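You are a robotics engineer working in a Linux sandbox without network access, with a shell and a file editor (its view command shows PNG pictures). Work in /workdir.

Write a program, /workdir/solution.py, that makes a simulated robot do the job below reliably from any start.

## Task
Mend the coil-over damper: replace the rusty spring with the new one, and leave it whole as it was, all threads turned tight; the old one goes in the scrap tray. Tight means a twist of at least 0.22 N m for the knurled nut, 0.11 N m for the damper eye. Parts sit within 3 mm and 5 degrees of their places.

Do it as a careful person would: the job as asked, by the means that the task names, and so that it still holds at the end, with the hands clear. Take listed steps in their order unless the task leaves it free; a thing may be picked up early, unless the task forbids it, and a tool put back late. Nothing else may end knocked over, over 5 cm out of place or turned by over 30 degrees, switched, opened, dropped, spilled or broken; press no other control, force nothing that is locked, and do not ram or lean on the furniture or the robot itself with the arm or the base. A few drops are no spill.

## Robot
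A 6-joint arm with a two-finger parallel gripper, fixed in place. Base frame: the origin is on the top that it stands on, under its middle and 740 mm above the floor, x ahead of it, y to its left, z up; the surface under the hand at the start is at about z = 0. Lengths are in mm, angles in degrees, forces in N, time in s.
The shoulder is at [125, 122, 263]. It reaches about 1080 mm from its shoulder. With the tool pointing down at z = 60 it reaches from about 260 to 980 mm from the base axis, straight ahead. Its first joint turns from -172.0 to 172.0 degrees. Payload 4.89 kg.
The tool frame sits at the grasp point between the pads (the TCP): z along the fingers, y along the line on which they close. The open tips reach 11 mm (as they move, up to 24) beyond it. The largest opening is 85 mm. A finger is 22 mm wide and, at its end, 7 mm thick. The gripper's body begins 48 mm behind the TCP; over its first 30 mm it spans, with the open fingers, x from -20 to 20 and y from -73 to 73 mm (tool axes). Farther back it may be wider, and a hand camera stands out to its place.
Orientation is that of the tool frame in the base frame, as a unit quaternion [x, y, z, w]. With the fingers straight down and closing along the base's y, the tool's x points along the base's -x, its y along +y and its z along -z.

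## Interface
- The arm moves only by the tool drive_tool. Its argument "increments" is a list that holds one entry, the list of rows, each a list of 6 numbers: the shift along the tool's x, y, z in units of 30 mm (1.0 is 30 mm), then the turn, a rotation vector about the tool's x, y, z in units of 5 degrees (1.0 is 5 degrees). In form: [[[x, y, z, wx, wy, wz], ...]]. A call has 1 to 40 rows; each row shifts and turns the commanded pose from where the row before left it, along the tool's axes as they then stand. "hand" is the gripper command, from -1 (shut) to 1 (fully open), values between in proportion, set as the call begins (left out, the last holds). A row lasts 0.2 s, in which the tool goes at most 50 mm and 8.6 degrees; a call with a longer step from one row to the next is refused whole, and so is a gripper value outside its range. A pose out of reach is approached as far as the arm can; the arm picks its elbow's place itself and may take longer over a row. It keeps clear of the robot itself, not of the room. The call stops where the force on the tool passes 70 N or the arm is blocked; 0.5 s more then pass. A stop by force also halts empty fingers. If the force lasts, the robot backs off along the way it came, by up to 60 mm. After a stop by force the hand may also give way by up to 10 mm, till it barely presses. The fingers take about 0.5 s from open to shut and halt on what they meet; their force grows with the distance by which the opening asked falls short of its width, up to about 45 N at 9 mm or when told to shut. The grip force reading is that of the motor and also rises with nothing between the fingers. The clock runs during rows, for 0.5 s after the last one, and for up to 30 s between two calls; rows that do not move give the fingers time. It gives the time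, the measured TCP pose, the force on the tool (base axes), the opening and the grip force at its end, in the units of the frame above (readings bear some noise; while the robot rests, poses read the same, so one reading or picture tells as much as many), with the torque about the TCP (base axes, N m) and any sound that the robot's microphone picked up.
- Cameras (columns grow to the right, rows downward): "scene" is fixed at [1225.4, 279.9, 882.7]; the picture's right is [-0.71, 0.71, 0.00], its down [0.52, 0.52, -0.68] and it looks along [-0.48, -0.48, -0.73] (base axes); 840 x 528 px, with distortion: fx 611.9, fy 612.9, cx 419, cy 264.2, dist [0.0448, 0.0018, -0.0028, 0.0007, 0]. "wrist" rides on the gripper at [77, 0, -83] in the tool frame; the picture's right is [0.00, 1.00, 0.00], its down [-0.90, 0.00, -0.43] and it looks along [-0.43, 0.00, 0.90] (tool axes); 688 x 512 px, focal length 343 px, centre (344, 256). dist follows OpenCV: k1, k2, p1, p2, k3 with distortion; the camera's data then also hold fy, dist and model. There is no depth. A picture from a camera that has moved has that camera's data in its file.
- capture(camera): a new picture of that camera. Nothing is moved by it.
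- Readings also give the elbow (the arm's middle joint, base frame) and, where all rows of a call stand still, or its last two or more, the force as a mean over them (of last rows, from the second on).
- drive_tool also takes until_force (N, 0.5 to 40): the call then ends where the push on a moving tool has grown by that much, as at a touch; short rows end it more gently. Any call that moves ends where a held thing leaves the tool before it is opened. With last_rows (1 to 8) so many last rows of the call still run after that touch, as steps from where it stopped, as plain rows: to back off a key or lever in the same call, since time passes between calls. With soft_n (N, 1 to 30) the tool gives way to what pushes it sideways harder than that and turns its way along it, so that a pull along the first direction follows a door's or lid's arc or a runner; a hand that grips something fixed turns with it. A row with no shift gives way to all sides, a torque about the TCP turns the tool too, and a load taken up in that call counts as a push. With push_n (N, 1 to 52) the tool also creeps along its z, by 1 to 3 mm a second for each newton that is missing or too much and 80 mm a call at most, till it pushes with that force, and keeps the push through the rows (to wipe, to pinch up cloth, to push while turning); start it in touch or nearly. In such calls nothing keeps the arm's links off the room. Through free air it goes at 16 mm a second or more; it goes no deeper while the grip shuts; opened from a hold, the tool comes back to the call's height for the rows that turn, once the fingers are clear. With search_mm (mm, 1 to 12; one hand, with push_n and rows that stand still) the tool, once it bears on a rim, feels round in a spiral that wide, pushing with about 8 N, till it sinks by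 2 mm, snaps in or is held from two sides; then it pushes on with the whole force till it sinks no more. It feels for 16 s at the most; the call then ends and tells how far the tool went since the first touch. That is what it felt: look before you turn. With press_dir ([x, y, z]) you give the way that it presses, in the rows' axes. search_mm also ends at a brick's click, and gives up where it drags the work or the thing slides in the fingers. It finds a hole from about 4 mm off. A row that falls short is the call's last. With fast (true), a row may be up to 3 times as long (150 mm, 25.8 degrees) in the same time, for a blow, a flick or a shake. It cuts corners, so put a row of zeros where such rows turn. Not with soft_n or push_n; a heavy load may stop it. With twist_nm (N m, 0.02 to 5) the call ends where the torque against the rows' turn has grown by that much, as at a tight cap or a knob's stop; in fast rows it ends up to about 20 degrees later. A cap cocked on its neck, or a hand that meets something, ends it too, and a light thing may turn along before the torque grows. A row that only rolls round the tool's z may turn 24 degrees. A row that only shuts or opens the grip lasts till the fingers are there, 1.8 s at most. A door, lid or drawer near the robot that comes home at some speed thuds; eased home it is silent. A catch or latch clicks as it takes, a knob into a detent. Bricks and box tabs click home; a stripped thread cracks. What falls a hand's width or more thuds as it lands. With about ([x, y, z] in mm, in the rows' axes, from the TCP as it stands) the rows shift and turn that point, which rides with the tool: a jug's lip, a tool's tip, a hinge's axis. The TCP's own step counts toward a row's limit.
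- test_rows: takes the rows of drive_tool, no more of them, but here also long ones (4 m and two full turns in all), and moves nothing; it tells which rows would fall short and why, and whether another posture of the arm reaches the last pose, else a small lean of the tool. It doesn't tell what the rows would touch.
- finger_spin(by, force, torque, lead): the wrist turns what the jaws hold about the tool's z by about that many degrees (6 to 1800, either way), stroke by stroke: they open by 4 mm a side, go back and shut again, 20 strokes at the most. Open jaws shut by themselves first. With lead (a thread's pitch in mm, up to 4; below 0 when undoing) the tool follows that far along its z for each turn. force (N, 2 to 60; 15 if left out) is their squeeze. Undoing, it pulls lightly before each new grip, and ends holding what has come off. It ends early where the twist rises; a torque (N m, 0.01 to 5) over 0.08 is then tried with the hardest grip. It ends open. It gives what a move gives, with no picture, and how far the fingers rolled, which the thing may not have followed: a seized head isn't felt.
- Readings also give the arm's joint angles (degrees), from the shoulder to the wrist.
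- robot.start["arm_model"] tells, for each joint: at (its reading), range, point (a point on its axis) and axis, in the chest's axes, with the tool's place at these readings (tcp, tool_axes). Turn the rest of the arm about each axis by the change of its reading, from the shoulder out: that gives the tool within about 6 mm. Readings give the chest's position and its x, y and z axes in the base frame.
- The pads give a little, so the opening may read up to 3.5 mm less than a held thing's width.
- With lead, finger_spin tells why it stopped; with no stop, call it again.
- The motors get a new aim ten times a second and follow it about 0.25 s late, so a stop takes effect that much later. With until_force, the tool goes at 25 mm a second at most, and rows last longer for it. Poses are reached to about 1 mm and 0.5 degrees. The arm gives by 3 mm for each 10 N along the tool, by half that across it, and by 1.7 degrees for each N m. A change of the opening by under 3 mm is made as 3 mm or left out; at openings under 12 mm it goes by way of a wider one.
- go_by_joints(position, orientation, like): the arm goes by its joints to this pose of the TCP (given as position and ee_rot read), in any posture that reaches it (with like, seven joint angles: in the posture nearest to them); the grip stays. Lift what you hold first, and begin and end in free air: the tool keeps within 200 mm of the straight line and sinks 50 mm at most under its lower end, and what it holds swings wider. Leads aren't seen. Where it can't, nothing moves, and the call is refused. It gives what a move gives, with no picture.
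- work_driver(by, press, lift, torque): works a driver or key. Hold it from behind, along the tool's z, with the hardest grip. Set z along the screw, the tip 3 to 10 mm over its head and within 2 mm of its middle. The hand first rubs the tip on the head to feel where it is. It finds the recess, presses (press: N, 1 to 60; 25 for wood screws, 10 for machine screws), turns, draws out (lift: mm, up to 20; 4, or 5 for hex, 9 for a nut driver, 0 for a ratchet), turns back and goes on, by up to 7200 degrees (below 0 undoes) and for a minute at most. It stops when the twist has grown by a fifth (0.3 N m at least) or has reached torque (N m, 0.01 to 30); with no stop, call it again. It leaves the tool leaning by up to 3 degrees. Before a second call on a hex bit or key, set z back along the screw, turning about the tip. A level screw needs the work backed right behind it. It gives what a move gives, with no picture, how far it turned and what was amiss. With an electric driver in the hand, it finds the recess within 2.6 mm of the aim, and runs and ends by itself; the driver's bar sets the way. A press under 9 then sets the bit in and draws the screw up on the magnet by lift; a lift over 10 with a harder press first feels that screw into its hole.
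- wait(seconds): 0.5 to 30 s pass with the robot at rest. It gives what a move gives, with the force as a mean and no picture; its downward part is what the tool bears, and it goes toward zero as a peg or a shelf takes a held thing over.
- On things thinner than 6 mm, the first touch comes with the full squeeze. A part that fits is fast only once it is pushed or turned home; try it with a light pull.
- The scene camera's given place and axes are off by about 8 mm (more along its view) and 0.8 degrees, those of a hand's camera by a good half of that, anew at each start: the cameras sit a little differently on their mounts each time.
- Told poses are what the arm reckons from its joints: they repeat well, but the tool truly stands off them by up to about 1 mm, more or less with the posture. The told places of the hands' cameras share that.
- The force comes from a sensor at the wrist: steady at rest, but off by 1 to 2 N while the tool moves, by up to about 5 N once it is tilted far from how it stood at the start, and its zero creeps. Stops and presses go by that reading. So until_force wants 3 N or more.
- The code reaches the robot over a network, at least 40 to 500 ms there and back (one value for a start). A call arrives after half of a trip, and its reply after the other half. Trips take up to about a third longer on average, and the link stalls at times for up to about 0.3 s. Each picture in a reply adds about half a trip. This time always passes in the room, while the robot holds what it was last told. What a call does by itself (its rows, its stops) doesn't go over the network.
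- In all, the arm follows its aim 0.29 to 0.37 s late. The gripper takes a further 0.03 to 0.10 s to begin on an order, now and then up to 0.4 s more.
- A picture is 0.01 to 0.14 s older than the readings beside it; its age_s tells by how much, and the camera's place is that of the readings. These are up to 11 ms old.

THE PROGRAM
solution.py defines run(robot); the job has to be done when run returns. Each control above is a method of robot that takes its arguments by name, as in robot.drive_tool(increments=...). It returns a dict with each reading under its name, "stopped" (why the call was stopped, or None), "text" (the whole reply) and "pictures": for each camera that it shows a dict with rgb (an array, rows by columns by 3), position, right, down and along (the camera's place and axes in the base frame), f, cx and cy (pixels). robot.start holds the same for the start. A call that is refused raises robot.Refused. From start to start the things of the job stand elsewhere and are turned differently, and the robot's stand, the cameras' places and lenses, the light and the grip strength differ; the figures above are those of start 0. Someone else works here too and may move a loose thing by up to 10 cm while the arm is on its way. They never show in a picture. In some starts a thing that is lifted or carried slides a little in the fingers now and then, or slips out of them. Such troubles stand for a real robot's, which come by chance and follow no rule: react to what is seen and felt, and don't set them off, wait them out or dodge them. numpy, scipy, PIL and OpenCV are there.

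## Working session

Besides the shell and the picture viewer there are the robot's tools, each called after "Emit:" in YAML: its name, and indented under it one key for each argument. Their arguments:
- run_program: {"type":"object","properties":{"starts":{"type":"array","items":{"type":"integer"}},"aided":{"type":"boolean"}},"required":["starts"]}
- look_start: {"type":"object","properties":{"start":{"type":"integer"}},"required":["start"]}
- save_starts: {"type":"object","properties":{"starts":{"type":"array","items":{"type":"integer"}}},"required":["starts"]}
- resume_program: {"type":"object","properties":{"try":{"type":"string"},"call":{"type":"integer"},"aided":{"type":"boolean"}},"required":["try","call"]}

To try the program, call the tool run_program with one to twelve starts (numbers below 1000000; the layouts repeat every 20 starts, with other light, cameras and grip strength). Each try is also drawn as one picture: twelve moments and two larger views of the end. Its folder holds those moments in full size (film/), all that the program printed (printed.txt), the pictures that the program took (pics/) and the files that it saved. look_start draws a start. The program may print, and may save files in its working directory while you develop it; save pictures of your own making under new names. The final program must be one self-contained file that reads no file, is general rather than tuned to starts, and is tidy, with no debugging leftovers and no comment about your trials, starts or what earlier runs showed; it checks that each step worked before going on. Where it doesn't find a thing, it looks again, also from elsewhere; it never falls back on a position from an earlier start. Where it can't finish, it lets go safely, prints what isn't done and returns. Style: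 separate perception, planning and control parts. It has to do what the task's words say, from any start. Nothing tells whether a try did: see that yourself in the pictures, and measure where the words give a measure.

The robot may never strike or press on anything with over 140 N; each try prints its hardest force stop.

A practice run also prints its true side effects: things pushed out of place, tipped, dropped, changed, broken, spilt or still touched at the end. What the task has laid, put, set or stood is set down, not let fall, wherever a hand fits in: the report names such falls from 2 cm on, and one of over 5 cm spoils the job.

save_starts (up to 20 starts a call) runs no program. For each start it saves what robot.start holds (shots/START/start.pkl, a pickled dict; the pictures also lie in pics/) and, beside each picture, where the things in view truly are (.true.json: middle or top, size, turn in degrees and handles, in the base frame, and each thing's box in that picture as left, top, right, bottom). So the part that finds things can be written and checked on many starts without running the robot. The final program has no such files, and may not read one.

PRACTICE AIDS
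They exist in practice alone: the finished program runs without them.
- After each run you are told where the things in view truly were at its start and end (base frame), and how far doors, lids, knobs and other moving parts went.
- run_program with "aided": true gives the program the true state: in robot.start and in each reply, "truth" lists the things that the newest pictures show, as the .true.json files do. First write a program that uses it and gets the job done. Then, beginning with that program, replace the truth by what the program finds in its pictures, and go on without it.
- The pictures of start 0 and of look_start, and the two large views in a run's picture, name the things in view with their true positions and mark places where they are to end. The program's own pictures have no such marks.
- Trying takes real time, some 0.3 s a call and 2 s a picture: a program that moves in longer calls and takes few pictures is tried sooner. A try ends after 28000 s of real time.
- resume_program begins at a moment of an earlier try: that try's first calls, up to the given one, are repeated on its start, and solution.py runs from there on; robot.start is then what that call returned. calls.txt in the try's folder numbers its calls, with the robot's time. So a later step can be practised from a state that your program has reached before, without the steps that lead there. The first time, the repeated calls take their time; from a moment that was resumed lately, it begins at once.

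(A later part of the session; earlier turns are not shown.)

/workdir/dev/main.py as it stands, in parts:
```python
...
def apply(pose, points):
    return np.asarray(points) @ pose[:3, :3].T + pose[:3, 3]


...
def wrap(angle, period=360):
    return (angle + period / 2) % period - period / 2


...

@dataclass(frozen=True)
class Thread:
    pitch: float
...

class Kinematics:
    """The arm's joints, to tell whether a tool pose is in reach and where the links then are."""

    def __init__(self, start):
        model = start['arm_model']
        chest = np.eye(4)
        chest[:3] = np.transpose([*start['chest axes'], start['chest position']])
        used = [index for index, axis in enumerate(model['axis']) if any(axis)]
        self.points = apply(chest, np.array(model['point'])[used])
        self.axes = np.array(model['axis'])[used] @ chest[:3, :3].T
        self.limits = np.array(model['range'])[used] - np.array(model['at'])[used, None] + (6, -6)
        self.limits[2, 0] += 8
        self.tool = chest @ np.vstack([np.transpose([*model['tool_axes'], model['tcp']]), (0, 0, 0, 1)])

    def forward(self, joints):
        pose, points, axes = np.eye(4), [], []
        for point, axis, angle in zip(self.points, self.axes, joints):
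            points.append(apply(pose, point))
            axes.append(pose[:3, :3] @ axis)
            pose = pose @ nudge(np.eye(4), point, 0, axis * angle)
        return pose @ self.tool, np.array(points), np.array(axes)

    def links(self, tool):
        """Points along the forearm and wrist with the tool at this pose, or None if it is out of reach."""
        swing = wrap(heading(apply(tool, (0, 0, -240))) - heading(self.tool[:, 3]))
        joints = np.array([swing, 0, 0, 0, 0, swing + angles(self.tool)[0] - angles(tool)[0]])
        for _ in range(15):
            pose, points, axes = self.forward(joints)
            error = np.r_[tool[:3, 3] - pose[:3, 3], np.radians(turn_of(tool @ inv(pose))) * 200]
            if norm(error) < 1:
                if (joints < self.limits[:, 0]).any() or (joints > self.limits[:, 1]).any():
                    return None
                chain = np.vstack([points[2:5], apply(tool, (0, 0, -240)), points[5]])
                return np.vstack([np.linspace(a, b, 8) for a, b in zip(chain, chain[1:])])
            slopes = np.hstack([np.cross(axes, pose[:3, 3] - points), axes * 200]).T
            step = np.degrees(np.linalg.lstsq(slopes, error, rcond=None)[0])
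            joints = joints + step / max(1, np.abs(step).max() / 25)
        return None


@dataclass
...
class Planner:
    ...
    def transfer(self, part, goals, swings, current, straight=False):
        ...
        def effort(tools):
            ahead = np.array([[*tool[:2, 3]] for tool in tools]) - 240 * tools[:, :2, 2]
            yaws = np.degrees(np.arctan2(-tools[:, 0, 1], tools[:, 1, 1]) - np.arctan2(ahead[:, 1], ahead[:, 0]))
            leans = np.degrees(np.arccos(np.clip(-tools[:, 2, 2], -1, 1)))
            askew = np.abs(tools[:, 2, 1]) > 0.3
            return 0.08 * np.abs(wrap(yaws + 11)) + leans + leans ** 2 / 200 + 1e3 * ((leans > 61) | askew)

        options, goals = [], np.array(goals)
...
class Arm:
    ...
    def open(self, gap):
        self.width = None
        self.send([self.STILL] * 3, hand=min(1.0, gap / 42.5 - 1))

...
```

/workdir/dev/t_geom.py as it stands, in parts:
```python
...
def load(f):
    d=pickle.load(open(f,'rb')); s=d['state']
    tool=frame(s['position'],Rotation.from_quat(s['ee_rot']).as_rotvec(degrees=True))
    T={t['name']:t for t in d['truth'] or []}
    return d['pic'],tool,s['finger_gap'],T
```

```bash
cd /workdir && sed -n 860,1260p dev/main.py
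```

```text
        if leaflet is not None:
            world.things['leaflet'] = LEAFLET, leaflet
        middle = easy_yaw(damper[:3, 3])
        near = [self.look_from(posture((*damper[:2, 3], 320), middle + turn)) for turn in (-45, 135)]
        damper, self.mount, quality = calibrate(near, damper)
        if quality > 0.5:
            near += [self.look_from(posture((*damper[:2, 3], 215), middle + turn)) for turn in (135, 45, -45, -135)]
            damper, self.mount, quality = calibrate(near, damper)
        if quality < 0.5:
            raise Setback('the damper does not look as expected')
        for view in views:
            view.pose = view.told @ self.mount
        views += near[:2]
        world.things['damper'] = DAMPER, damper
        for part in (OLD_SPRING, RETAINER, NUT, EYE):
            world.put(part, damper @ rise(part.seat))
        world.things['tray'] = TRAY, settle(views, TRAY_OUTLINE, tray, world.bodies())[0]
        spring = find_part(views, NEW_SPRING, [scatter(damper[:3, 3], 600, 5, NEW_SPRING.rests[0])], world.bodies())
        if spring[1] > 0.5:
            world.put(NEW_SPRING, spring[0])
        world.bench = bare_bench(views, damper[:3, 3], world.bodies())
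        self.last_seen[NEW_SPRING] = damper[:3, 3]
        self.locate(NEW_SPRING)

    def places(self, part, centre, radius, step):
        """Sets of poses that a part may have come to: on the bench round a point, or on the rod."""
        upright = part.rests[0]
        on_rod = [self.world.pose('damper') @ rise(height) @ rest
                  for height in np.arange(part.seat, ROD_TOP + 1, 2) for rest in upright]
        return [scatter(centre, radius, step, rests) for rests in part.rests] + [np.array(on_rod)]

    def locate(self, part):
        """Make sure that a part's pose is known, looking for it from more and more places."""
        if part in self.world.things:
            return
        centre, tried = self.last_seen[part], []
        ring = [(0, 0, 0), (0, 0, 130), (0, 0, -130)] + [(*(200 * way), 0) for way in circle(6)]
        for x, y, turn in ring:
            point = centre + (x, y, 0)
            point = point * min(1, 820 / norm(point[:2]))
            tool = posture((*point[:2], 330), easy_yaw(point) + turn)
            if min(self.planner.clearance(tool, 85)) < 15:
                continue
            view = self.look_from(tool)
            poses = np.vstack(self.places(part, centre, 450, max(5, part.solid.radius / 5)))
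            for _ in range(2):
                for other in tried:
                    poses = poses[norm(poses[:, :2, 3] - other, axis=1) > 50]
                guess = hunt([view], [(part.solid, np.eye(4))], poses, self.world.bodies())
                if guess is None:
                    break
                if self.inspect(part, apply(guess, part.solid.middle)):
                    return
                tried.append(guess[:2, 3])
            tried = tried[-2:]
        raise Setback(f'the {part.name} is not to be seen')

    def inspect(self, part, point):
        """Look closely at a point from two sides and note the part's pose if it is there."""
        tools = list(itertools.islice(self.planner.vantages(point), 5))
        if not tools:
            return False
        other = max(tools, key=lambda tool: norm(turn_of(tool @ inv(tools[0]))) - tool[2, 3] / 2)
        views, screens = [self.look_from(tool) for tool in (other, tools[0])], self.world.bodies()
        pose, quality = find_part(views, part, self.places(part, point, 70, 3), screens)
        if pose is None:
            return False
        free, free_quality = settle(views, part.solid, pose, screens, (5, 5, 8, 15, 15, 15), (20, 14, 10, 6, 4, 3, 2))
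        if free_quality > quality + 0.15:
            pose, quality = free, free_quality
        if quality > 0.35:
            self.world.put(part, pose)
        return quality > 0.35

    def recheck(self, part):
        """Look at a part from where the hand is and update its pose; returns how far off that was."""
        known, view, screens = self.world.pose(part), [self.look()], self.world.bodies(part)
        pose, quality = settle(view, part.solid, known, screens)
        if quality < 0.45 and not self.world.on_rod(known):
            pose, quality = find_part(view, part, [scatter(known[:3, 3], 140, 3, part.rests[0])], screens)
        if quality < 0.35:
            self.lose(part)
            raise Setback(f'the {part.name} is not where it was')
        if part.round and tilt(pose) < 1:
            pose = frame(pose[:3, 3], turn_of(known))
        self.world.put(part, pose)
        return norm(apply(pose, part.solid.corners) - apply(known, part.solid.corners), axis=1).max()

    def lose(self, part):
        self.last_seen[part] = apply(self.world.things.pop(part)[1], part.solid.middle)

    def tray_moved(self):
        known = self.world.pose('tray')
        pose = find_tray([self.look(hide_load=True)], known[:3, 3], 140, self.world.bodies('tray'))
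        if pose is None or norm(pose[:2, 3] - known[:2, 3]) < 12:
            return False
        self.world.things['tray'] = TRAY, pose
        return True

    # ---- taking and setting down

    def take(self, part, choose):
        """Grip a part as choose() plans it and lift it clear; returns the plan."""
        arm, world = self.arm, self.world
        self.locate(part)
        on_rod, plan, steady = world.on_rod(world.pose(part)), choose(), False
        for _ in range(6):
            if plan is None:
                raise Setback(f'the {part.name} cannot be gripped where it is')
            if steady and norm(plan.tool[:2, 3] - arm.aim[:2, 3]) < 6 and norm(turn_of(plan.tool @ inv(arm.aim))) < 12:
                break
            lift = part.solid.heights(world.pose(part))[1] + 16 - fingers(round(plan.gap)).heights(plan.tool)[0]
            if abs(arm.gap - plan.gap) > 3:
                arm.open(plan.gap)
            self.travel(rise(lift) @ plan.tool)
            steady = on_rod and part.thread or self.recheck(part) < 6
            plan = choose()
        else:
            raise Setback(f'the {part.name} does not keep still')
        arm.fly(glide(arm.aim, rise(arm.aim[2, 3] - plan.tool[2, 3]) @ plan.tool))
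        if arm.feel(plan.tool):
            self.planner.balked.append(plan.tool)
            self.lose(part)
            raise Setback(f'the fingers met something on the way to the {part.name}')
        if on_rod and part.thread:
            plan.hold = self.unscrew(part)
        else:
            if self.recheck(part) > 5:
                raise Setback(f'the {part.name} has moved')
            arm.grip(plan.width)
        del world.things[part]
        self.load = part, plan.hold
        foot = part.solid.heights(arm.aim @ plan.hold)[0]
        if not arm.lift(max(25, ROD_TOP + 15 - foot) if on_rod else 25, step=8):
            raise Setback(f'the {part.name} is caught')
        return plan

    def carry(self, goal, lift):
        """Bring the held part to hang this far over a pose, allowing for how it sits in the fingers."""
        part, hold = self.load
        self.travel(rise(lift) @ goal @ inv(hold))
        self.load = part, measure_hold(self.look(), part, self.arm.pose, hold)
        self.arm.fly(glide(self.arm.aim, rise(lift) @ goal @ inv(self.load[1]), 5))

    def foot(self):
        part, hold = self.load
        return part.solid.heights(self.arm.pose @ hold)[0]

    def lower(self, floor, slack):
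        """Lower the held part till it touches; True if that was about at the floor's height."""
        arm = self.arm
        touched = self.foot() - floor > 8 and arm.feel(rise(floor + 6 - self.foot()) @ arm.aim)
        touched = touched or arm.feel(rise(floor - slack - 3 - self.foot()) @ arm.aim, step=1.2, force=3)
        return touched and abs(self.foot() - floor) < slack

    def release(self):
        """Open the fingers, rise clear of the part and see that it has stayed."""
        arm, (part, hold) = self.arm, self.load
        pose, self.load = arm.pose @ hold, None
        self.world.put(part, pose)
        arm.open(min(85, arm.gap + 16))
        top = max(part.solid.heights(pose)[1], ROD_TOP * self.world.on_rod(pose))
        arm.lift(top + 16 - fingers(round(arm.gap)).heights(arm.aim)[0])

    def set_down(self, goal):
        part = self.load[0]
        self.carry(goal, 28)
        if not self.lower(0, 8):
            self.world.bench[1][norm(self.world.bench[0] - goal[:3, 3], axis=1) < 80] = 0
            raise Setback('something is in the way on the bench')
        self.release()
        pose = self.world.pose(part)
        self.world.put(part, frame((*(apply(pose, part.solid.middle) - apply(goal, part.solid.middle))[:2], 0)) @ goal)
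        self.recheck(part)

    def bench_goals(self, part, rests, reach):
        return [frame(spot) @ rest for spot in self.world.free_spots(part, 4, reach) for rest in rests]

    def plan_to_bench(self, part, swings, rests=None, reach=95):
        rests = rests or [spin(yaw) for yaw in range(0, 360, 15)]
        goals = self.bench_goals(part, rests, reach)
        return self.planner.transfer(part, goals, swings, self.arm.aim, len(swings) == 1) if goals else None

    def rearrange(self, part):
        """Bring a part that lies badly to open bench: upright if that can be done, else on its side."""
        def choose():
            swings = range(-90, 91, 15) if part.reversible else range(-135, 136, 15)
            return self.plan_to_bench(part, swings, reach=130) or self.plan_to_bench(part, swings, part.rests[1], 150)

        self.set_down(self.take(part, choose).goal)

    def take_for(self, part, choose):
        """Take a part as choose() plans it, first rearranging it as often as that needs."""
        for _ in range(3):
            self.locate(part)
            if choose() is None:
                self.rearrange(part)
        return self.take(part, choose)

    # ---- threads

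    def stroke_start(self, part, yaw, way):
        """The tool's yaw at which a part with this yaw is gripped for the longest stroke this way (+1, -1)."""
        end = self.arm.yaw_limits()[way < 0]
        return end if part.round else end + way * (way * (yaw - end) % 180)

    def regrip(self, part, foot, yaw, way):
        """Let go of a part on its thread, wind the wrist back and grip it again, square on the rod."""
        arm = self.arm
        grasp, width = part.grasp()
        arm.open(max(part.widths) + 14)
        start = self.stroke_start(part, yaw, way)
        arm.roll(start - angles(arm.aim)[0])
        arm.fly(glide(arm.aim, frame((*self.world.pose('damper')[:2, 3], foot), (0, 0, start)) @ grasp, 5))
        arm.grip(width)
        return inv(grasp)

    def is_fast(self, extra=0.0):
        """Try with a light pull whether the held part is on its thread; it stays raised if it is not."""
        arm = self.arm
        height = arm.aim[2, 3] + extra
        arm.lift(extra + 2.5, still=3)
        if arm.pose[2, 3] - height > 1.5 and arm.lift_force > -3.5:
            return False
        arm.lift(-2.5)
        return True

    def unscrew(self, part):
        """Undo a part stroke by stroke till it is free; returns its pose in the tool frame."""
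        arm, thread, pose = self.arm, part.thread, self.world.pose(part)
        foot, yaw = pose[2, 3], heading(pose[:, 0])
        for _ in range(int(2 * thread.turns) + 6):
            hold = self.regrip(part, foot, yaw, 1)
            angle = arm.yaw_limits()[1] - angles(arm.aim)[0]
            if not arm.roll(angle):
                raise Setback(f'the {part.name} does not turn')
            lead = thread.pitch * angle / 360
            foot, yaw = min(foot + lead, max(foot, part.seat + thread.pitch * thread.turns)), angles(arm.aim)[0]
            self.world.put(part, frame((*pose[:2, 3], foot), (0, 0, yaw)))
            if not self.is_fast(lead):
                return hold
        raise Setback(f'the {part.name} does not come off')

    def start_thread(self, part):
        """Turn the held part, which rests on its thread, about the rod till it is fast; returns the angle."""
        arm, axis = self.arm, frame(self.world.pose('damper')[:3, 3])
        angle = angles(arm.aim)[0] - arm.yaw_limits()[0]
        arm.lift(-0.8)
        turns = np.linspace(0, angle, math.ceil(angle / 8) + 1)[1:]
        arm.follow([axis @ rise(-part.thread.pitch * turn / 360) @ spin(-turn) @ inv(axis) @ arm.aim for turn in turns],
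                   twist_nm=part.thread.torque)
        arm.lift(0.8)
        if not self.is_fast():
            raise Setback(f'the thread of the {part.name} did not take')
        return angle

    def screw_home(self, part, left):
        """Turn a part that is on its thread, with about this angle left, till it is tight."""
        arm, thread = self.arm, part.thread
        for _ in range(int(2 * thread.turns) + 6):
            hold = self.regrip(part, part.seat + thread.pitch * max(0, left) / 360, angles(arm.aim)[0], -1)
            self.load = part, hold
            start, end = angles(arm.aim)[0], arm.yaw_limits()[0]
            quick = np.clip(left - 55, 0, start - end)
            arm.lift(-thread.pitch * np.clip(left, 0, start - end) / 360)
            guard = {'twist_nm': thread.torque / 2}
            if not (arm.roll(-quick, **guard) and arm.roll(end - angles(arm.aim)[0], 5, **guard)):
                while arm.twist < thread.torque and angles(arm.aim)[0] > end + 2:
                    arm.roll(-2, still=1)
                if arm.twist >= thread.torque:
                    return left - (start - angles(arm.aim)[0])
            left -= start - angles(arm.aim)[0]
        raise Setback(f'the {part.name} does not get tight')

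    # ---- the steps of the job

    def remove(self, part):
        """Take a part off the damper and park it on the bench."""
        self.locate(part)
        if self.world.on_rod(self.world.pose(part)):
            plan = self.take(part, lambda: self.plan_to_bench(part, [0]))
            yaw = easy_yaw(plan.goal[:3, 3]) + heading((posture((0, 0, 0), 0) @ plan.hold)[:, 0])
            self.set_down(frame(plan.goal[:3, 3], (0, 0, yaw)))

    def scrap(self, part):
        """Set a part down in the scrap tray."""
        def goals():
            rests = [spin(yaw) for yaw in range(0, 360, 15)] + part.rests[1]
            tray = self.world.pose('tray')
            spots = sorted(box((0, -25, 25), [0], [TRAY_FLOOR]), key=lambda spot: norm(apply(tray, spot)) + 2 * abs(spot[0]))
            return [tray @ frame(spot) @ rest for spot in spots for rest in rests]

        goal = self.take_for(part, lambda: self.planner.transfer(part, goals(), range(-90, 91, 15), self.arm.aim)).goal
        in_tray = inv(self.world.pose('tray')) @ goal
        for _ in range(3):
            self.carry(self.world.pose('tray') @ in_tray, 52)
            if not self.tray_moved():
                down = self.lower(TRAY_FLOOR, 8)
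                if not self.tray_moved() and down:
                    break
                self.arm.lift(TRAY_FLOOR + 52 - self.foot())
        else:
            raise Setback(f'the {part.name} does not go into the tray')
        self.release()
        self.recheck(part)
        if not self.world.in_tray(part, self.world.pose(part)):
            raise Setback(f'the {part.name} is not in the tray')

    def fit(self, part):
        """Put a part on the damper, and turn it tight if it has a thread."""
        arm, world, damper, thread = self.arm, self.world, self.world.pose('damper'), part.thread
        floor = part.seat + (thread.pitch * thread.turns if thread else 0)
        goals = [damper @ rise(floor) @ spin(yaw) for yaw in range(0, 360, 15 if part.round else 180)]
        swings = (0, -15, 15, -30, 30) if part is NEW_SPRING else [0]
        plan = self.take_for(part, lambda: self.planner.transfer(part, goals, swings, arm.aim, len(swings) == 1))
        goal = plan.goal
        if thread:
            self.travel(rise(ROD_TOP + 12 - floor) @ goal @ inv(plan.hold))
            yaw = self.stroke_start(part, heading(damper[:, 0]), -1)
            goal = nudge(goal, goal[:3, 3], 0, (0, 0, yaw - angles(goal @ inv(plan.hold))[0]))
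        for attempt in range(3):
            self.carry(goal, ROD_TOP + 12 - floor)
            if self.lower(floor, 2.8):
                break
            arm.search(3, 8)
            if self.foot() < floor + 2.8 or self.lower(floor, 2.8):
                break
            arm.lift(ROD_TOP + 12 - self.foot())
        else:
            raise Setback(f'the {part.name} does not go onto the damper')
        if thread:
            self.screw_home(part, 360 * thread.turns - self.start_thread(part))
        self.release()
        pose, quality = settle([self.look()], part.solid, world.pose(part), world.bodies(part), (1, 1, 3, 0, 0, 5))
        world.put(part, pose)
        if quality < 0.3 or abs(pose[2, 3] - part.seat) > 3.5 or norm(pose[:2, 3] - damper[:2, 3]) > 3:
            self.lose(part)
            raise Setback(f'the {part.name} does not sit as it should')

    def recover(self):
        """After a setback: leave the hand empty and in free air, without letting anything fall."""
        arm = self.arm
        if self.load and arm.width:
            part, hold = self.load
            if self.world.on_rod(arm.pose @ hold) and self.foot() < ROD_TOP and part.thread and self.is_fast():
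                self.release()
            else:
                arm.lift(ROD_TOP + 15 - self.foot() if self.world.on_rod(arm.pose @ hold) else 30)
                rest = part.rests[0][0] if tilt(arm.pose @ hold) < 45 else part.rests[1][0]
                goals = self.bench_goals(part, [spin(yaw) @ rest for yaw in range(0, 360, 30)], 95)
                goals.sort(key=lambda goal: norm(turn_of(goal @ inv(arm.pose @ hold))))
                self.set_down(goals[0])
            return
        if self.load:
            self.last_seen[self.load[0]] = arm.pose[:3, 3]
            self.world.things.pop(self.load[0], None)
            self.load = None
            arm.wait(4)
        arm.open(min(85, arm.gap + 12))
        arm.lift(max(0, min(90, 260 - arm.aim[2, 3])))
        arm.open(85)

    def withdraw(self):
        point = self.arm.aim[:3, 3] * min(1, 620 / norm(self.arm.aim[:2, 3]))
        self.travel(posture((*point[:2], 400), easy_yaw(point)))

    def persist(self, step, *arguments):
        """Do a step, trying again after setbacks; returns None, or what went wrong last."""
        trouble = None
        for _ in range(6):
            try:
                if trouble:
                    self.recover()
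                step(*arguments)
                return None
            except (Setback, self.robot.Refused) as error:
                trouble = str(error)
                print(f'Setback: {trouble}.')
        return trouble


def run(robot):
    mechanic = Mechanic(robot)
    steps = [('find the damper, the new spring and the tray', mechanic.survey)]
    steps += [(f'take off the {part.name}', mechanic.remove, part) for part in (EYE, NUT, RETAINER)]
    steps += [('put the rusty spring in the scrap tray', mechanic.scrap, OLD_SPRING)]
    steps += [(f'fit the {part.name}', mechanic.fit, part) for part in (NEW_SPRING, RETAINER, NUT, EYE)]
    for index, (_, *step) in enumerate(steps):
        trouble = mechanic.persist(*step)
        if trouble:
            mechanic.persist(mechanic.recover)
            print(f'Stopped: {trouble}. Not done: ' + '; '.join(name for name, *_ in steps[index:]) + '.')
            break
    else:
        print('The damper is mended and the rusty spring is in the scrap tray.')
    mechanic.persist(mechanic.withdraw)
```

```bash
cd /workdir && cat dev/hooks.py dev/build.sh dev/t7.py; cat dev/aided1.py
```

```text
# ---- development hooks (never part of the final program)
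import pickle as _pk, time as _tm, traceback as _tb
DROP = {}      # e.g. {('new spring', 1): (fraction of the travel, )}
class _Proxy:
    def __init__(s, robot):
        s.r = robot; s.Refused = robot.Refused; s.start = robot.start; s.n = 0; s.truth = {}; s.last = robot.start; s.pics = 0
    def note(s, r):
        s.n += 1
        for t in r.get('truth') or []:
            if 'centre' in t: s.truth[t['name']] = t
        if 'position' in r: s.last = r
        return r
    def drive_tool(s, **k):
        r = s.note(s.r.drive_tool(**k)); rows = k['increments'][0]
        o = {a: b for a, b in k.items() if a != 'increments'}
        ex = [x[:160] for x in r['text'].split('\n') if not x.startswith(('time_s','position','ee_rot','wrist_force','ft_torque','finger_gap','grasp_force','joint','elbow','chest','truth','mean force'))]
        tool = frame(r['position'], Rotation.from_quat(r['ee_rot']).as_rotvec(degrees=True)); y, l = angles(tool)
        _log(f"      #{s.n} t={r['time_s']} rows={len(rows)} {o} p={r['position']} yaw={y:.1f} lean={np.round(l,1).tolist()} F={r.get('mean force', r['wrist_force'])} T={r['ft_torque'][2]} gap={r['finger_gap']} {ex if r['stopped'] or 'search_mm' in o or 'reach' in r['text'] else ''}")
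        return r
    def capture(s, **k):
        r = s.note(s.r.capture(**k)); s.pics += 1
        _pk.dump({'pic': r['pictures'][k['camera']], 'state': {a: b for a, b in s.last.items() if a not in ('pictures', 'truth')}, 'truth': r.get('truth'), 'mount': _M[0].mount, 'things': {getattr(a, 'name', a): b[1] for a, b in _M[0].world.things.items()}, 'load': _M[0].load and (_M[0].load[0].name, _M[0].load[1])}, open(f'v{s.pics:03d}.pkl', 'wb'))
        _log(f"      #{s.n} picture v{s.pics:03d}"); return r
    def wait(s, **k): return s.note(s.r.wait(**k))
_LOG = []; _M = []
def _log(x):
    if not _LOG: _LOG.append(open('log.txt', 'w'))
    _LOG[0].write(x + '\n'); _LOG[0].flush()
def _fmt(x):
    if isinstance(x, Part): return x.name
    if isinstance(x, Plan): return f'Plan(tool={_fmt(x.tool)} gap={x.gap} goal={_fmt(x.goal)} end={_fmt(x.goal @ inv(x.hold))})'
    if isinstance(x, np.ndarray) and x.shape == (4, 4):
        if tilt(x) > 115: y, l = angles(x); return f'<{np.round(x[:3,3],1).tolist()} yaw {y:.0f} lean {np.round(l).tolist()}>'
        return f'<{np.round(x[:3,3],1).tolist()} head {heading(x[:,0]):.1f} tilt {tilt(x):.1f}>'
    if isinstance(x, tuple): return '(' + ', '.join(map(_fmt, x)) + ')'
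    if isinstance(x, (float, np.floating)): return f'{x:.2f}'
    if isinstance(x, np.ndarray): return str(np.round(x, 1).tolist())[:80]
    return type(x).__name__ if isinstance(x, (list, Solid, View)) or callable(x) else str(x)[:80]
def _truth(part):
    m = _M[0]; t = m.robot.truth.get(part.name)
    pose = m.arm.pose @ m.load[1] if m.load and m.load[0] is part else m.world.pose(part)
    if t is None or pose is None: return ''
    return f" TRUE {t['centre']} yaw {t['yaw']} tilt {t.get('tilt')} err {np.round(apply(pose, part.solid.middle) - t['centre'], 1).tolist()}"
def _wrap(owner, name):
    f = owner[name] if isinstance(owner, dict) else getattr(owner, name)
    def g(*a, **k):
        t0 = _tm.process_time(); args = a if isinstance(owner, dict) else a[1:]
        top = name in ('survey', 'remove', 'scrap', 'fit', 'recover', 'rearrange', 'unscrew', 'inspect')
        if top: _log(f"== {name} {_fmt(args)} at call {_M[0].robot.n}")
        try: r = f(*a, **k)
        except Setback as e: _log(f'  !! {name}: {e}'); raise
        part = next((x for x in args if isinstance(x, Part)), _M[0].load[0] if _M[0].load else None)
        _log(f"  {name}({part.name if part else ''}) -> {_fmt(r)} [{_tm.process_time()-t0:.1f}s]" + (_truth(part) if part and owner is Mechanic else '') + (f' foot {_M[0].foot():.1f}' if name == 'lower' else ''))
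        return r
    if isinstance(owner, dict): owner[name] = g
    else: setattr(owner, name, g)
for _n in 'survey remove scrap fit recover rearrange unscrew inspect recheck carry lower start_thread screw_home tray_moved take'.split(): _wrap(Mechanic, _n)
_wrap(Planner, 'transfer')
for _n in 'find_damper calibrate find_leaflet find_tray find_part measure_hold settle'.split(): _wrap(globals(), _n)
_init = Mechanic.__init__
def _init2(s, robot): _M.append(s); _init(s, robot)
Mechanic.__init__ = _init2
_run = run
def run(robot):
    try: _run(_Proxy(robot))
    except Exception: _log(_tb.format_exc()); print(_tb.format_exc()[-900:])
#!/bin/sh
cat /workdir/dev/main.py /workdir/dev/hooks.py "$@" > /workdir/solution.py
import sys,pickle,time,glob
sys.path.insert(0,'dev')
from main import *
s=pickle.load(open('shots/1/start.pkl','rb'))
K=Kinematics(s); W=World(); P=Planner(W,K)
print(K.limits, HAND.skin.shape, fingers(85).skin.shape)
t=time.time()
for p,y,l in [((810,-155,215),-180,(0,0)),((810,-155,215),140,(0,0)),((810,-155,215),152,(0,0)),((930,-155,245),0,(0,0)),((950,-155,245),0,(0,0)),((960,-155,30),0,(0,0)),((980,-155,30),0,(0,0)),((1030,-155,83),-8,(30,-4)),((1030,-155,83),-8,(15,-2)),((650,0,30),0,(-55,0)),((650,0,30),90,(0,55)),((650,0,30),-90,(0,-55)),((300,0,30),0,(0,0)),((463,-682,215),-225,(0,0))]:
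    L=K.links(posture(p,y,l)); print(p,y,l,None if L is None else np.round(L[[7,15,23]]).tolist())
print(time.time()-t)
d=frame((810,-155,0)); W.things['damper']=DAMPER,d; W.things['tray']=TRAY,frame((1030,-155,0)); W.things['leaflet']=LEAFLET,frame((925,-287,0),(0,0,1.5))
W.put(OLD_SPRING,d@rise(61)); W.put(NEW_SPRING,frame((873,-232,0)))
cur=posture((700,0,260),0)
def show(pl): print(None if pl is None else [(np.round(x[:3,3]).tolist(),round(angles(x)[0]),np.round(angles(x)[1]).tolist()) for x in (pl.tool,pl.goal@inv(pl.hold))]+[pl.gap], round(time.time()-t,1))
t=time.time(); show(P.transfer(NEW_SPRING,[d@rise(61)@spin(a) for a in range(0,360,15)],(0,-15,15,-30,30),cur))
rests=[spin(yaw) for yaw in range(0, 360, 15)] + OLD_SPRING.rests[1]
t=time.time(); pl=P.transfer(OLD_SPRING,[frame((1030+x,-155,4))@r for x in (0,-25,25) for r in rests],range(-90,91,15),cur); show(pl)
del W.things[OLD_SPRING]
t=time.time(); r=P.route(rise(136)@pl.tool,rise(52)@pl.goal@inv(pl.hold),50,(OLD_SPRING,pl.hold)); print(r and [np.round(x[:3,3]).tolist() for x in r],time.time()-t)
for part in (NEW_SPRING,EYE,NUT,RETAINER):
  for rest in [part.rests[1][k] for k in (0,5,11)]+([part.rests[2][0]] if len(part.rests)>2 else []):
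    W.put(part,frame((650,-20,0))@rest); sw=range(-90, 91, 15) if part.reversible else range(-135, 136, 15)
    t=time.time(); print(part.name,end=' '); pl=P.transfer(part,[frame((680,20,0))@spin(a) for a in range(0,360,15)],sw,cur); show(pl)
    if pl is None: show(P.transfer(part,[frame((680,20,0))@r for r in part.rests[1]],sw,cur))
    del W.things[part]
import math, pickle
import numpy as np
from scipy.spatial.transform import Rotation as Rot
DOWN = np.diag([-1.0, 1.0, -1.0])
STILL = [0.0]*6
def attitude(yaw, lean=(0, 0)):
    tip = Rot.from_rotvec([lean[1], -lean[0], 0], degrees=True)
    return (tip * Rot.from_euler('z', yaw, degrees=True)).as_matrix() @ DOWN
def tip_reach(gap):
    s = 0.63 - (85 - gap) / 114
    return 11.3 + 57 * (math.sqrt(1 - s*s) - 0.777)
class Arm:
    def __init__(s, robot):
        s.robot = robot; s.state = robot.start
        s.aim = s.position; s.aim_R = s.rotation; s.n = 1; s.k = 0
    position = property(lambda s: np.array(s.state['position'], float))
    rotation = property(lambda s: Rot.from_quat(s.state['ee_rot']).as_matrix())
    force = property(lambda s: np.array(s.state.get('mean force', s.state['wrist_force']), float))
    twist = property(lambda s: s.state['ft_torque'][2])
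    gap = property(lambda s: s.state['finger_gap'])
    def angles(s, R):
        z = R[:, 2]; h = math.hypot(z[0], z[1])
        lean = z[:2] / max(h, 1e-9) * math.degrees(math.atan2(h, -z[2]))
        M = attitude(0, lean).T @ R
        yaw = -math.degrees(math.atan2(M[1, 0], M[0, 0]))
        j = s.state['joint angles']; ref = j[0] - j[6]
        return ref + (yaw - ref + 180) % 360 - 180, lean
    yaw = property(lambda s: s.angles(s.aim_R)[0])
    def log(s, tag):
        l = s.state; y, lean = s.angles(s.rotation)
        ex = [x[:150] for x in l['text'].split('\n') if not x.startswith(('time_s','position','ee_rot','wrist_force','ft_torque','finger_gap','grasp_force','joint','elbow','chest','truth','mean force'))]
        print(f"[{tag}] t={l['time_s']} p={l['position']} d={np.round(s.position-s.aim,1).tolist()} yaw={y:.1f} lean={np.round(lean,1).tolist()} F={np.round(s.force,1).tolist()} T={l['ft_torque']} gap={l['finger_gap']} gf={l['grasp_force']} {ex}")
    def drive(s, rows, free=False, **k):
        for i in range(0, len(rows), 40):
            part = [[float(v) for v in r] for r in rows[i:i+40]]
            s.state = s.robot.drive_tool(increments=[part], **k)
            if s.state['stopped'] or 'out of reach' in s.state['text']:
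                s.aim, s.aim_R = s.position, s.rotation; s.n = 1
                if 'asked' not in str(s.state['stopped']): s.log('!!STOP')
                return False
            for r in part:
                s.aim = s.aim + s.aim_R @ np.array(r[:3]) * 30
                s.aim_R = s.aim_R @ Rot.from_rotvec(np.array(r[3:]) * 5, degrees=True).as_matrix()
        if free:
            s.n += 1; g = max(0.15, 1 / s.n)
            s.aim = s.aim + g * (s.position - s.aim)
            s.aim_R = s.aim_R @ Rot.from_rotvec(g * Rot.from_matrix(s.aim_R.T @ s.rotation).as_rotvec()).as_matrix()
        return True
    def rows(s, p, yaw=None, lean=(0, 0), step=35):
        y0, l0 = s.angles(s.aim_R); yaw = y0 if yaw is None else yaw
        p = np.array(p, float); lean = np.array(lean, float)
        n = max(1, math.ceil(np.linalg.norm(p - s.aim) / step), math.ceil(math.hypot(yaw - y0, np.linalg.norm(lean - l0)) / 8))
        R = s.aim_R; out = []
        for i in range(1, n + 1):
            Rn = attitude(y0 + (yaw - y0) * i / n, l0 + (lean - l0) * i / n)
            out.append([*(R.T @ (p - s.aim) / n / 30), *(Rot.from_matrix(R.T @ Rn).as_rotvec(degrees=True) / 5)])
            R = Rn
        return out
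    def move(s, p, yaw=None, lean=(0, 0), step=35, still=0, free=True, **k):
        return s.drive(s.rows(p, yaw, lean, step) + [STILL]*still, free=free, **k)
    def exact(s, p, yaw=None, lean=(0, 0), step=35):
        p = np.array(p, float); s.move(p, yaw, lean, step, still=1)
    def shift(s, d, step=10, still=0, **k):
        d = np.array(d, float); n = max(1, math.ceil(np.linalg.norm(d) / step))
        return s.drive([[*(s.aim_R.T @ d / n / 30), 0, 0, 0]] * n + [STILL]*still, **k)
    def roll_rows(s, deg, step=23):
        n = max(1, math.ceil(abs(deg) / step))
        return [[0, 0, 0, 0, 0, -deg / n / 5]] * n
    def roll(s, deg, step=23, still=0, **k):
        return s.drive(s.roll_rows(deg, step) + [STILL]*still, **k)
    def open(s, gap): s.drive([STILL]*3, hand=min(1, gap / 42.5 - 1))
    def shut(s): s.drive([STILL]*4, hand=-1)
    def snap(s, name, cam='wrist'):
        r = s.robot.capture(camera=cam); pic = r['pictures'][cam]; s.k += 1
        pickle.dump({'pic': pic, 'state': {k: v for k, v in s.state.items() if k not in ('pictures', 'truth')}, 'truth': r.get('truth')}, open(f'{s.k:03d}_{name}.pkl', 'wb'))
        return {x['name']: x for x in r.get('truth', [])}
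NAMES = dict(eye='damper eye', nut='knurled nut', ret='spring retainer', old='rusty spring', new='new spring', tray='scrap tray')
def tr(a, name, tag='', fresh=False):
    T = a.snap('scene', 'scene') if fresh else {x['name']: x for x in a.state.get('truth', [])}
    t = T.get(NAMES[name])
    if t is None: print('   TRUE', tag, name, 'unseen'); return None
    c = np.array(t.get('centre', t.get('top')))
    print('   TRUE', tag, name, c.tolist(), 'yaw', t['yaw'], 'tilt', t.get('tilt'), 'rel', np.round(c - a.position, 1).tolist(), 'gap', a.gap, 'gf', a.state['grasp_force'], 't', a.state['time_s'])
    return t
def unscrew(a, c, z, lo, stroke, pitch, gap):
    a.move([*c, 260], lo, hand=gap/42.5-1)
    a.exact([*c, z], lo)
    for k in range(14):
        a.shut(); z0 = a.position[2]; f0 = a.force[2]
        lead = pitch * stroke / 360
        a.drive(a.roll_rows(stroke) + [[0, 0, -(lead + 2.5)/30, 0, 0, 0]] + [STILL]*3)
        a.log(f'undo{k}')
        if a.position[2] - z0 > lead + 1.5 and a.force[2] - f0 > -3.5: return True
        a.drive([[0, 0, 2.5/30, 0, 0, 0]] + [STILL]*2, hand=gap/42.5-1); a.roll(-stroke)
def screw(a, c, hi, stroke, pitch, gap, torque, name):
    a.shift([0, 0, -35], step=2, until_force=3, still=0); a.log('touch'); tr(a, name)
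    z = a.position[2]; total = dict(eye=1440, nut=2160)[name]; done = 0
    for k in range(14):
        lead = pitch * stroke / 360
        fast = np.clip(total - 50 - done, 0, stroke)
        rows = [[0, 0, (lead + 0.6)/30, 0, 0, 0]] + (a.roll_rows(-fast, 23) if fast else []) + (a.roll_rows(fast - stroke, 5) if fast < stroke else [])
        ok = a.drive(rows[:39] + [STILL], twist_nm=torque * 0.6); a.log(f'do{k}'); done += stroke
        if not ok: break
        z -= lead
        a.open(gap); a.drive(a.roll_rows(hi - a.yaw) + [[0, 0, -0.6/30, 0, 0, 0]]); a.shut()
    for k in range(20):
        a.roll(-2, still=1); a.log('creep')
        if a.twist > torque: break
    tr(a, name); a.open(gap); tr(a, name)
def carry(a, name, pts, yaw=None, lean=(0, 0)):
    for p in pts:
        a.move(p, yaw, lean, step=25, still=2); tr(a, name, 'carry')
def run(robot):
    a = Arm(robot)
    T = {x['name']: x for x in robot.start['truth']}
    c = np.array(T['damper eye']['centre'][:2]); ey = T['damper eye']['yaw'] - 180
    az = math.degrees(math.atan2(c[1], c[0])); mid = az - 11
    u = np.array([math.cos(math.radians(ey)), math.sin(math.radians(ey))]); v = np.array([-u[1], u[0]])
    a.move([*(c - 150*u), 430], az); a.snap('survey')
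    a.move([*(c - 30*u + 100*v), 430], az); a.snap('survey'); a.snap('scene', 'scene')
    a.move([*c, 340], az, still=1); a.snap('cal')
    for yaw, z, off in ((mid+135, 330, 30), (mid+135, 255, 0), (mid+45, 255, 25), (mid-45, 255, -25), (mid-135, 330, -30), (mid-135, 255, 0)):
        w = np.array([-math.sin(math.radians(yaw)), math.cos(math.radians(yaw))])
        a.move([*(c + off*w), z], yaw, still=1); a.snap('cal')
    ns = np.array(T['new spring']['centre'][:2])
    cand = [c + i*u + j*v for i, j in ((-120, 110), (-40, 170), (-130, 200), (-210, 130), (-220, 40), (50, 140), (-210, 220))]
    spots = [p for p in cand if np.linalg.norm(p - ns) > 110][:3]
    lo = ey + 180 * math.ceil((mid - 165 - ey) / 180)
    grips = {}
    for name, spot in zip(('eye', 'nut', 'ret'), spots):
        if name == 'eye': unscrew(a, c, 215, lo, 180, 1.25, 42); gap = 42
        elif name == 'nut': unscrew(a, c, 186.5, mid-150, 300, 1.5, 48); gap = 55
        else:
            a.move([*c, 260], az, hand=0.8); a.exact([*c, 172.5], az); a.shut(); a.log('grip'); gap = 75
        tr(a, name, 'free'); h = a.position[2] - dict(eye=180.5, nut=173.5, ret=146)[name]
        a.shift([0, 0, 200 + h - a.position[2]], step=5, still=2); a.log('lift'); tr(a, name, 'lifted'); a.snap('held_' + name)
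        carry(a, name, [[*spot, a.aim[2]], [*spot, h + 8]], az)
        a.snap('held_' + name)
        a.shift([0, 0, -20], step=1, until_force=3); a.log('set'); tr(a, name); grips[name] = a.position[2]
        a.open(gap); a.move([*spot, 130], still=1); a.snap('over_' + name); tr(a, name, 'parked'); a.move([*spot, 260])
    tray = np.array(tr(a, 'tray', fresh=True)['top'][:2]); d = tray / np.linalg.norm(tray); ty = math.degrees(math.atan2(d[1], d[0]))
    a.move([*c, 260], ty, hand=0.8); a.snap('bare_spring'); a.move([*c, 230], ty, 30*d); a.exact([*c, 140], ty, 30*d); a.shut(); a.log('grip'); tr(a, 'old')
    carry(a, 'old', [[*c, 275]], ty, 30*d); a.snap('held_old')
    carry(a, 'old', [[*(c + 90*u), 270], [*tray, 150]], ty, 30*d); a.snap('held_old'); tr(a, 'tray')
    a.move([*tray, 92], ty, 30*d, step=20, still=1); a.shift([0, 0, -20], step=1, until_force=3); a.log('set'); tr(a, 'old')
    a.open(80); a.move([*(tray - 50*d), 180], ty, 30*d); a.snap('over_old'); tr(a, 'old', 'left'); a.move([*(tray - 170*d), 300], ty); a.snap('bare')
    grips['new'] = 86
    for name, gap, top in (('new', 80, 300), ('ret', 80, 240), ('nut', 60, 240), ('eye', 45, 260)):
        t = tr(a, name, fresh=True); p = np.array(t['centre'][:2]); yaw = az
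        if name == 'new':
            e = p - c; b = math.degrees(math.atan2(e[1], e[0])) + 180
            if np.linalg.norm(e) < 140: yaw = mid + np.clip((b - mid + 180) % 360 - 180, -160, 160)
        a.move([*a.aim[:2], top]); a.move([*p, top], yaw, hand=gap/42.5-1)
        for k in range(3):
            a.move([*p, 150 if name == 'new' else 100], yaw, still=1); a.snap('over_' + name); t = tr(a, name, 'hover')
            if t is None: t = tr(a, name, fresh=True)
            q = np.array(t['centre'][:2]); moved = np.linalg.norm(q - p) > 2; p = q
            if name == 'eye': yaw = az + (t['yaw'] - az + 90) % 180 - 90
            if not moved: break
            print('MOVED', name)
        a.exact([*p, grips[name]], yaw); tr(a, name, 'down'); a.shut(); a.log('grip'); tr(a, name, 'gripped'); a.snap('grip_' + name)
        h = grips[name]
        carry(a, name, [[*p, h + 30]]); a.snap('held_' + name)
        yaw = dict(new=yaw, ret=az, nut=mid+150, eye=lo+180)[name]
        carry(a, name, [[*p, h + 200]]); carry(a, name, [[*c, h + 200]], yaw)
        a.exact([*c, h + 192], yaw); a.snap('onrod_' + name); tr(a, name, 'over rod')
        if name in ('new', 'ret'):
            a.shift([0, 0, -140 if name == 'new' else -55], step=4, until_force=5); a.log('seat'); tr(a, name); a.open(75); tr(a, name)
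        elif name == 'nut': screw(a, c, yaw, 300, 1.5, 48, 0.42, name)
        else: screw(a, c, yaw, 180, 1.25, 42, 0.21, name)
        a.move([*c, 260], still=1); a.snap('fitted_' + name)
    a.move([*c, 340], az, hand=1); a.snap('end'); a.snap('scene', 'scene')
```

```bash
cd /workdir && python -c "
import pickle,numpy as np
np.set_printoptions(suppress=True,precision=2)
for k in (0,1,8):
    s=pickle.load(open(f'shots/{k}/start.pkl','rb'))
    print(s['arm_model']); print(s['chest position'],s['joint angles'])
"

```

```text
{'at': [-28.19, -4.04, 0.0, 90.72, 86.67, 89.98, -28.21], 'range': [[-170.0, 170.0], [-95.0, 112.0], [0.0, 0.0], [2.0, 164.0], [-66.0, 273.0], [-170.0, 170.0], [-175.0, 175.0]], 'point': [[60.0, 0.0, 0.0], [125.2, 121.6, 0.0], [125.2, 121.6, 0.0], [36.9, 20.3, 424.0], [381.8, -164.5, 446.7], [441.8, -52.6, 446.7], [530.0, -99.8, 346.7]], 'axis': [[0.0, 0.0, 1.0], [0.4723, 0.8814, 0.0], [0.0, 0.0, 0.0], [0.4723, 0.8814, 0.0], [-0.4723, -0.8814, 0.0], [-0.8814, 0.4723, 0.0], [0.0001, 0.0003, -1.0]], 'slides': [False, False, False, False, False, False, False], 'tcp': [530.0, -99.7, 204.7], 'tool_axes': [[-1.0, -0.0005, -0.0001], [-0.0005, 1.0, 0.0003], [0.0001, 0.0003, -1.0]]}
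[-0.1, -0.0, 262.9] [-28.2, -4.0, 0.0, 90.7, 86.7, 90.0, -28.2]
{'at': [-0.4, -16.95, 0.0, 97.8, 80.84, 90.01, -0.32], 'range': [[-170.0, 170.0], [-95.0, 112.0], [0.0, 0.0], [2.0, 164.0], [-66.0, 273.0], [-170.0, 170.0], [-175.0, 175.0]], 'point': [[60.0, 0.0, 0.0], [61.0, 138.0, 0.0], [61.0, 138.0, 0.0], [-63.8, 7.9, 406.6], [323.2, 5.1, 468.9], [324.1, 132.1, 468.9], [424.0, 131.4, 368.9]], 'axis': [[0.0, 0.0, 1.0], [0.0071, 1.0, 0.0], [0.0, 0.0, 0.0], [0.0071, 1.0, 0.0], [-0.0071, -1.0, 0.0], [-1.0, 0.0071, 0.0002], [-0.0002, -0.0001, -1.0]], 'slides': [False, False, False, False, False, False, False], 'tcp': [424.0, 131.4, 226.8], 'tool_axes': [[-1.0, 0.0014, 0.0002], [0.0014, 1.0, -0.0001], [-0.0002, -0.0001, -1.0]]}
[0.1, 0.2, 263.0] [-0.4, -16.9, 0.0, 97.8, 80.8, 90.0, -0.3]
{'at': [-99.57, 1.72, 0.0, 83.13, 84.83, 89.99, -99.58], 'range': [[-170.0, 170.0], [-95.0, 112.0], [0.0, 0.0], [2.0, 164.0], [-66.0, 273.0], [-170.0, 170.0], [-175.0, 175.0]], 'point': [[60.0, 0.0, 0.0], [196.1, -22.9, 0.0], [196.1, -22.9, 0.0], [64.8, -13.7, 424.8], [-0.1, -398.7, 460.1], [125.1, -419.8, 460.1], [108.5, -518.4, 360.0]], 'axis': [[0.0, 0.0, 1.0], [0.9861, -0.1662, 0.0], [0.0, 0.0, 0.0], [0.9861, -0.1662, 0.0], [-0.9861, 0.1662, 0.0], [0.1662, 0.9861, 0.0003], [0.0002, 0.0002, -1.0]], 'slides': [False, False, False, False, False, False, False], 'tcp': [108.6, -518.4, 218.0], 'tool_axes': [[-1.0, -0.0003, -0.0002], [-0.0003, 1.0, 0.0002], [0.0002, 0.0002, -1.0]]}
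[-0.0, 0.2, 263.1] [-99.6, 1.7, 0.0, 83.1, 84.8, 90.0, -99.6]
```

```bash
cd /workdir && python - <<'EOF'
import re
s=open('dev/main.py').read()
a=s.index('class Kinematics:'); b=s.index('@dataclass\nclass Plan:')
new='''class Kinematics:
    """The arm's build, to tell whether tool poses are in reach and where the links then are."""

    def __init__(self, start):
        model = start['arm_model']
        points, across = np.array(model['point']), np.array(model['axis'][1])
        self.shoulder = points[0] + start['chest position']
        self.upper_arm, self.forearm, self.neck = (norm(np.cross(points[b] - points[a], across))
                                                   for a, b in ((1, 3), (3, 4), (5, 6)))
        self.side, self.wrist_side = (points[5] - points[0]) @ across, (points[5] - points[4]) @ across
        along = np.array(model['tool_axes'][2])
        self.length = (model['tcp'] - points[5]) @ along
        self.neck = norm(model['tcp'] - self.length * along - points[5])

    def wrists(self, tools):
        """For many tool poses: the three corners of the wrist, and whether the arm gets there."""
        along = tools[:, :3, 2]
        centre = tools[:, :3, 3] - self.length * along
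        x, y, _ = (centre - self.shoulder).T
        swing = np.arctan2(y, x) - np.arcsin(np.minimum(1, self.side / np.hypot(x, y)))
        across = np.stack([-np.sin(swing), np.cos(swing), 0 * swing], 1)
        neck = np.cross(across, along)
        neck /= norm(neck, axis=1, keepdims=True)
        corner = centre + self.neck * neck
        span = norm(corner - self.side * across - self.shoulder, axis=1)
        rolled = (neck * tools[:, :3, 0]).sum(1) < math.cos(math.radians(169))
        reached = (span < self.upper_arm + self.forearm - 8) & (np.hypot(x, y) > 270) & ~rolled
        return corner - self.wrist_side * across, corner, centre, reached

    def links(self, tool):
        """Points along the forearm and wrist with the tool at this pose, or None if it is out of reach."""
        *corners, reached = (values[0] for values in self.wrists(tool[None]))
        if not reached:
            return None
        line = corners[0] - self.shoulder
        span = norm(line)
        ahead = min((span ** 2 + self.upper_arm ** 2 - self.forearm ** 2) / (2 * span), self.upper_arm)
        up = np.cross(line, np.cross((0, 0, 1), line))
        elbow = self.shoulder + ahead * line / span + math.sqrt(self.upper_arm ** 2 - ahead ** 2) * up / norm(up)
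        chain = np.array([elbow, *corners, apply(tool, (0, 0, -150))])
        return np.linspace(chain[:-1], chain[1:], 8).reshape(-1, 3)


'''
new=new.replace('''        self.upper_arm, self.forearm, self.neck = (norm(np.cross(points[b] - points[a], across))
                                                   for a, b in ((1, 3), (3, 4), (5, 6)))
''','''        self.upper_arm, self.forearm = (norm(np.cross(points[b] - points[a], across)) for a, b in ((1, 3), (3, 4)))
''')
s=s[:a]+new+s[b:]
s=s.replace('''            askew = np.abs(tools[:, 2, 1]) > 0.3
            return 0.08 * np.abs(wrap(yaws + 11)) + leans + leans ** 2 / 200 + 1e3 * ((leans > 61) | askew)
''','''            barred = (leans > 61) | (np.abs(tools[:, 2, 1]) > 0.3) | ~self.kinematics.wrists(tools)[-1]
            return 0.08 * np.abs(wrap(yaws + 11)) + leans + leans ** 2 / 200 + 1e3 * barred
''')
open('dev/main.py','w').write(s)
EOF
sed -i 's/print(K.limits, /print(vars(K), /; s/np.round(L\[\[7,15,23\]\])/np.round(L[[0,1,2,3]])/' dev/t7.py && time python dev/t7.py
```

```text
{'shoulder': array([6.01e+01, 2.00e-01, 2.63e+02]), 'upper_arm': np.float64(425.0614416585251), 'forearm': np.float64(392.00238924149846), 'side': np.float64(133.97511), 'wrist_side': np.float64(127.00639), 'length': np.float64(242.08008999999996), 'neck': np.float64(99.95070262749731)} (974, 3) (294, 3)
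(810, -155, 215) -180 (0, 0) [[323.0, -102.0, 581.0], [670.0, -236.0, 457.0], [717.0, -118.0, 457.0], [810.0, -155.0, 457.0]]
(810, -155, 215) 140 (0, 0) [[323.0, -102.0, 581.0], [670.0, -236.0, 457.0], [717.0, -118.0, 457.0], [810.0, -155.0, 457.0]]
(810, -155, 215) 152 (0, 0) None
(930, -155, 245) 0 (0, 0) [[424.0, -120.0, 446.0], [794.0, -243.0, 487.0], [835.0, -123.0, 487.0], [930.0, -155.0, 487.0]]
(950, -155, 245) 0 (0, 0) None
(960, -155, 30) 0 (0, 0) [[458.0, -127.0, 342.0], [825.0, -244.0, 272.0], [865.0, -124.0, 272.0], [960.0, -155.0, 272.0]]
(980, -155, 30) 0 (0, 0) None
(1030, -155, 83) -8 (30, -4) [[444.0, -123.0, 398.0], [787.0, -232.0, 242.0], [827.0, -112.0, 242.0], [909.0, -139.0, 292.0]]
(1030, -155, 83) -8 (15, -2) None
(650, 0, 30) 0 (-55, 0) [[437.0, -61.0, 450.0], [770.0, -115.0, 250.0], [791.0, 10.0, 250.0], [848.0, 0.0, 169.0]]
(650, 0, 30) 90 (0, 55) [[328.0, -156.0, 554.0], [516.0, -266.0, 228.0], [581.0, -157.0, 228.0], [650.0, -198.0, 169.0]]
(650, 0, 30) -90 (0, -55) [[387.0, 40.0, 532.0], [565.0, 61.0, 184.0], [552.0, 188.0, 184.0], [650.0, 198.0, 169.0]]
(300, 0, 30) 0 (0, 0) None
(463, -682, 215) -225 (0, 0) [[171.0, -282.0, 561.0], [309.0, -634.0, 457.0], [427.0, -589.0, 457.0], [463.0, -682.0, 457.0]]
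0.0024940967559814453
[([873.0, -232.0, 85.0], 0, [0.0, 0.0]), ([810.0, -155.0, 146.0], 0, [0.0, 0.0]), 76] 0.9
[([808.0, -154.0, 146.0], -15, [14.0, -4.0]), ([1003.0, -154.0, 89.0], -15, [14.0, -4.0]), 76] 0.7
[[808.0, -154.0, 307.0], [825.0, -154.0, 292.0], [843.0, -154.0, 276.0], [861.0, -154.0, 261.0], [878.0, -154.0, 246.0], [896.0, -154.0, 231.0], [914.0, -154.0, 216.0], [932.0, -154.0, 201.0], [949.0, -154.0, 186.0], [967.0, -154.0, 171.0], [985.0, -154.0, 156.0], [1003.0, -154.0, 141.0], [1003.0, -154.0, 141.0]] 0.057959794998168945
new spring [([613.0, -20.0, 32.0], 0, [45.0, 0.0]), ([687.0, 18.0, 82.0], -15, [-43.0, 12.0]), 76] 0.1
new spring [([660.0, 16.0, 32.0], 75, [-12.0, -43.0]), ([673.0, 22.0, 82.0], -15, [43.0, -12.0]), 76] 0.1
new spring [([614.0, -10.0, 32.0], -15, [43.0, -12.0]), ([680.0, 27.0, 82.0], 90, [-0.0, -45.0]), 76] 0.1
damper eye [([666.0, -20.0, 26.0], 0, [-45.0, -0.0]), ([663.0, 24.0, 38.0], -15, [43.0, -12.0]), 55] 0.1
damper eye [([654.0, -4.0, 26.0], 75, [-12.0, -43.0]), ([663.0, 24.0, 38.0], -15, [43.0, -12.0]), 55] 0.0
damper eye [([634.0, -16.0, 26.0], -15, [43.0, -12.0]), ([680.0, 37.0, 38.0], 90, [-0.0, -45.0]), 55] 0.0
knurled nut [([630.0, -20.0, 31.0], 0, [45.0, 0.0]), ([694.0, 16.0, 25.0], -15, [-43.0, 12.0]), 59] 0.3
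knurled nut [([655.0, -1.0, 31.0], 75, [-12.0, -43.0]), ([666.0, 24.0, 25.0], -15, [43.0, -12.0]), 59] 0.4
knurled nut [([631.0, -15.0, 31.0], -15, [43.0, -12.0]), ([680.0, 34.0, 25.0], 90, [-0.0, -45.0]), 59] 0.3
spring retainer [([664.0, -20.0, 38.0], 0, [-45.0, -0.0]), ([669.0, 23.0, 22.0], -15, [43.0, -12.0]), 79] 0.1
spring retainer [([654.0, -7.0, 38.0], 75, [-12.0, -43.0]), ([669.0, 23.0, 22.0], -15, [43.0, -12.0]), 79] 0.1
spring retainer [([637.0, -16.0, 38.0], -15, [43.0, -12.0]), ([680.0, 31.0, 22.0], 90, [-0.0, -45.0]), 79] 0.1
spring retainer None 0.5
[([650.0, -9.0, 24.0], 90, [0.0, -45.0]), ([664.0, 20.0, 38.0], 0, [45.0, -0.0]), 79] 1.0
real	0m4.891s
user	0m4.966s
sys	0m0.115s
```

```bash
cd /workdir && sed -i 's/self.forearm - 8) &/self.forearm - 12) \&/' dev/main.py && grep -n "self.forearm - 12" dev/main.py && dev/build.sh && python -c "import solution"
```

```text
578:        reached = (span < self.upper_arm + self.forearm - 12) & (np.hypot(x, y) > 270) & ~rolled
```

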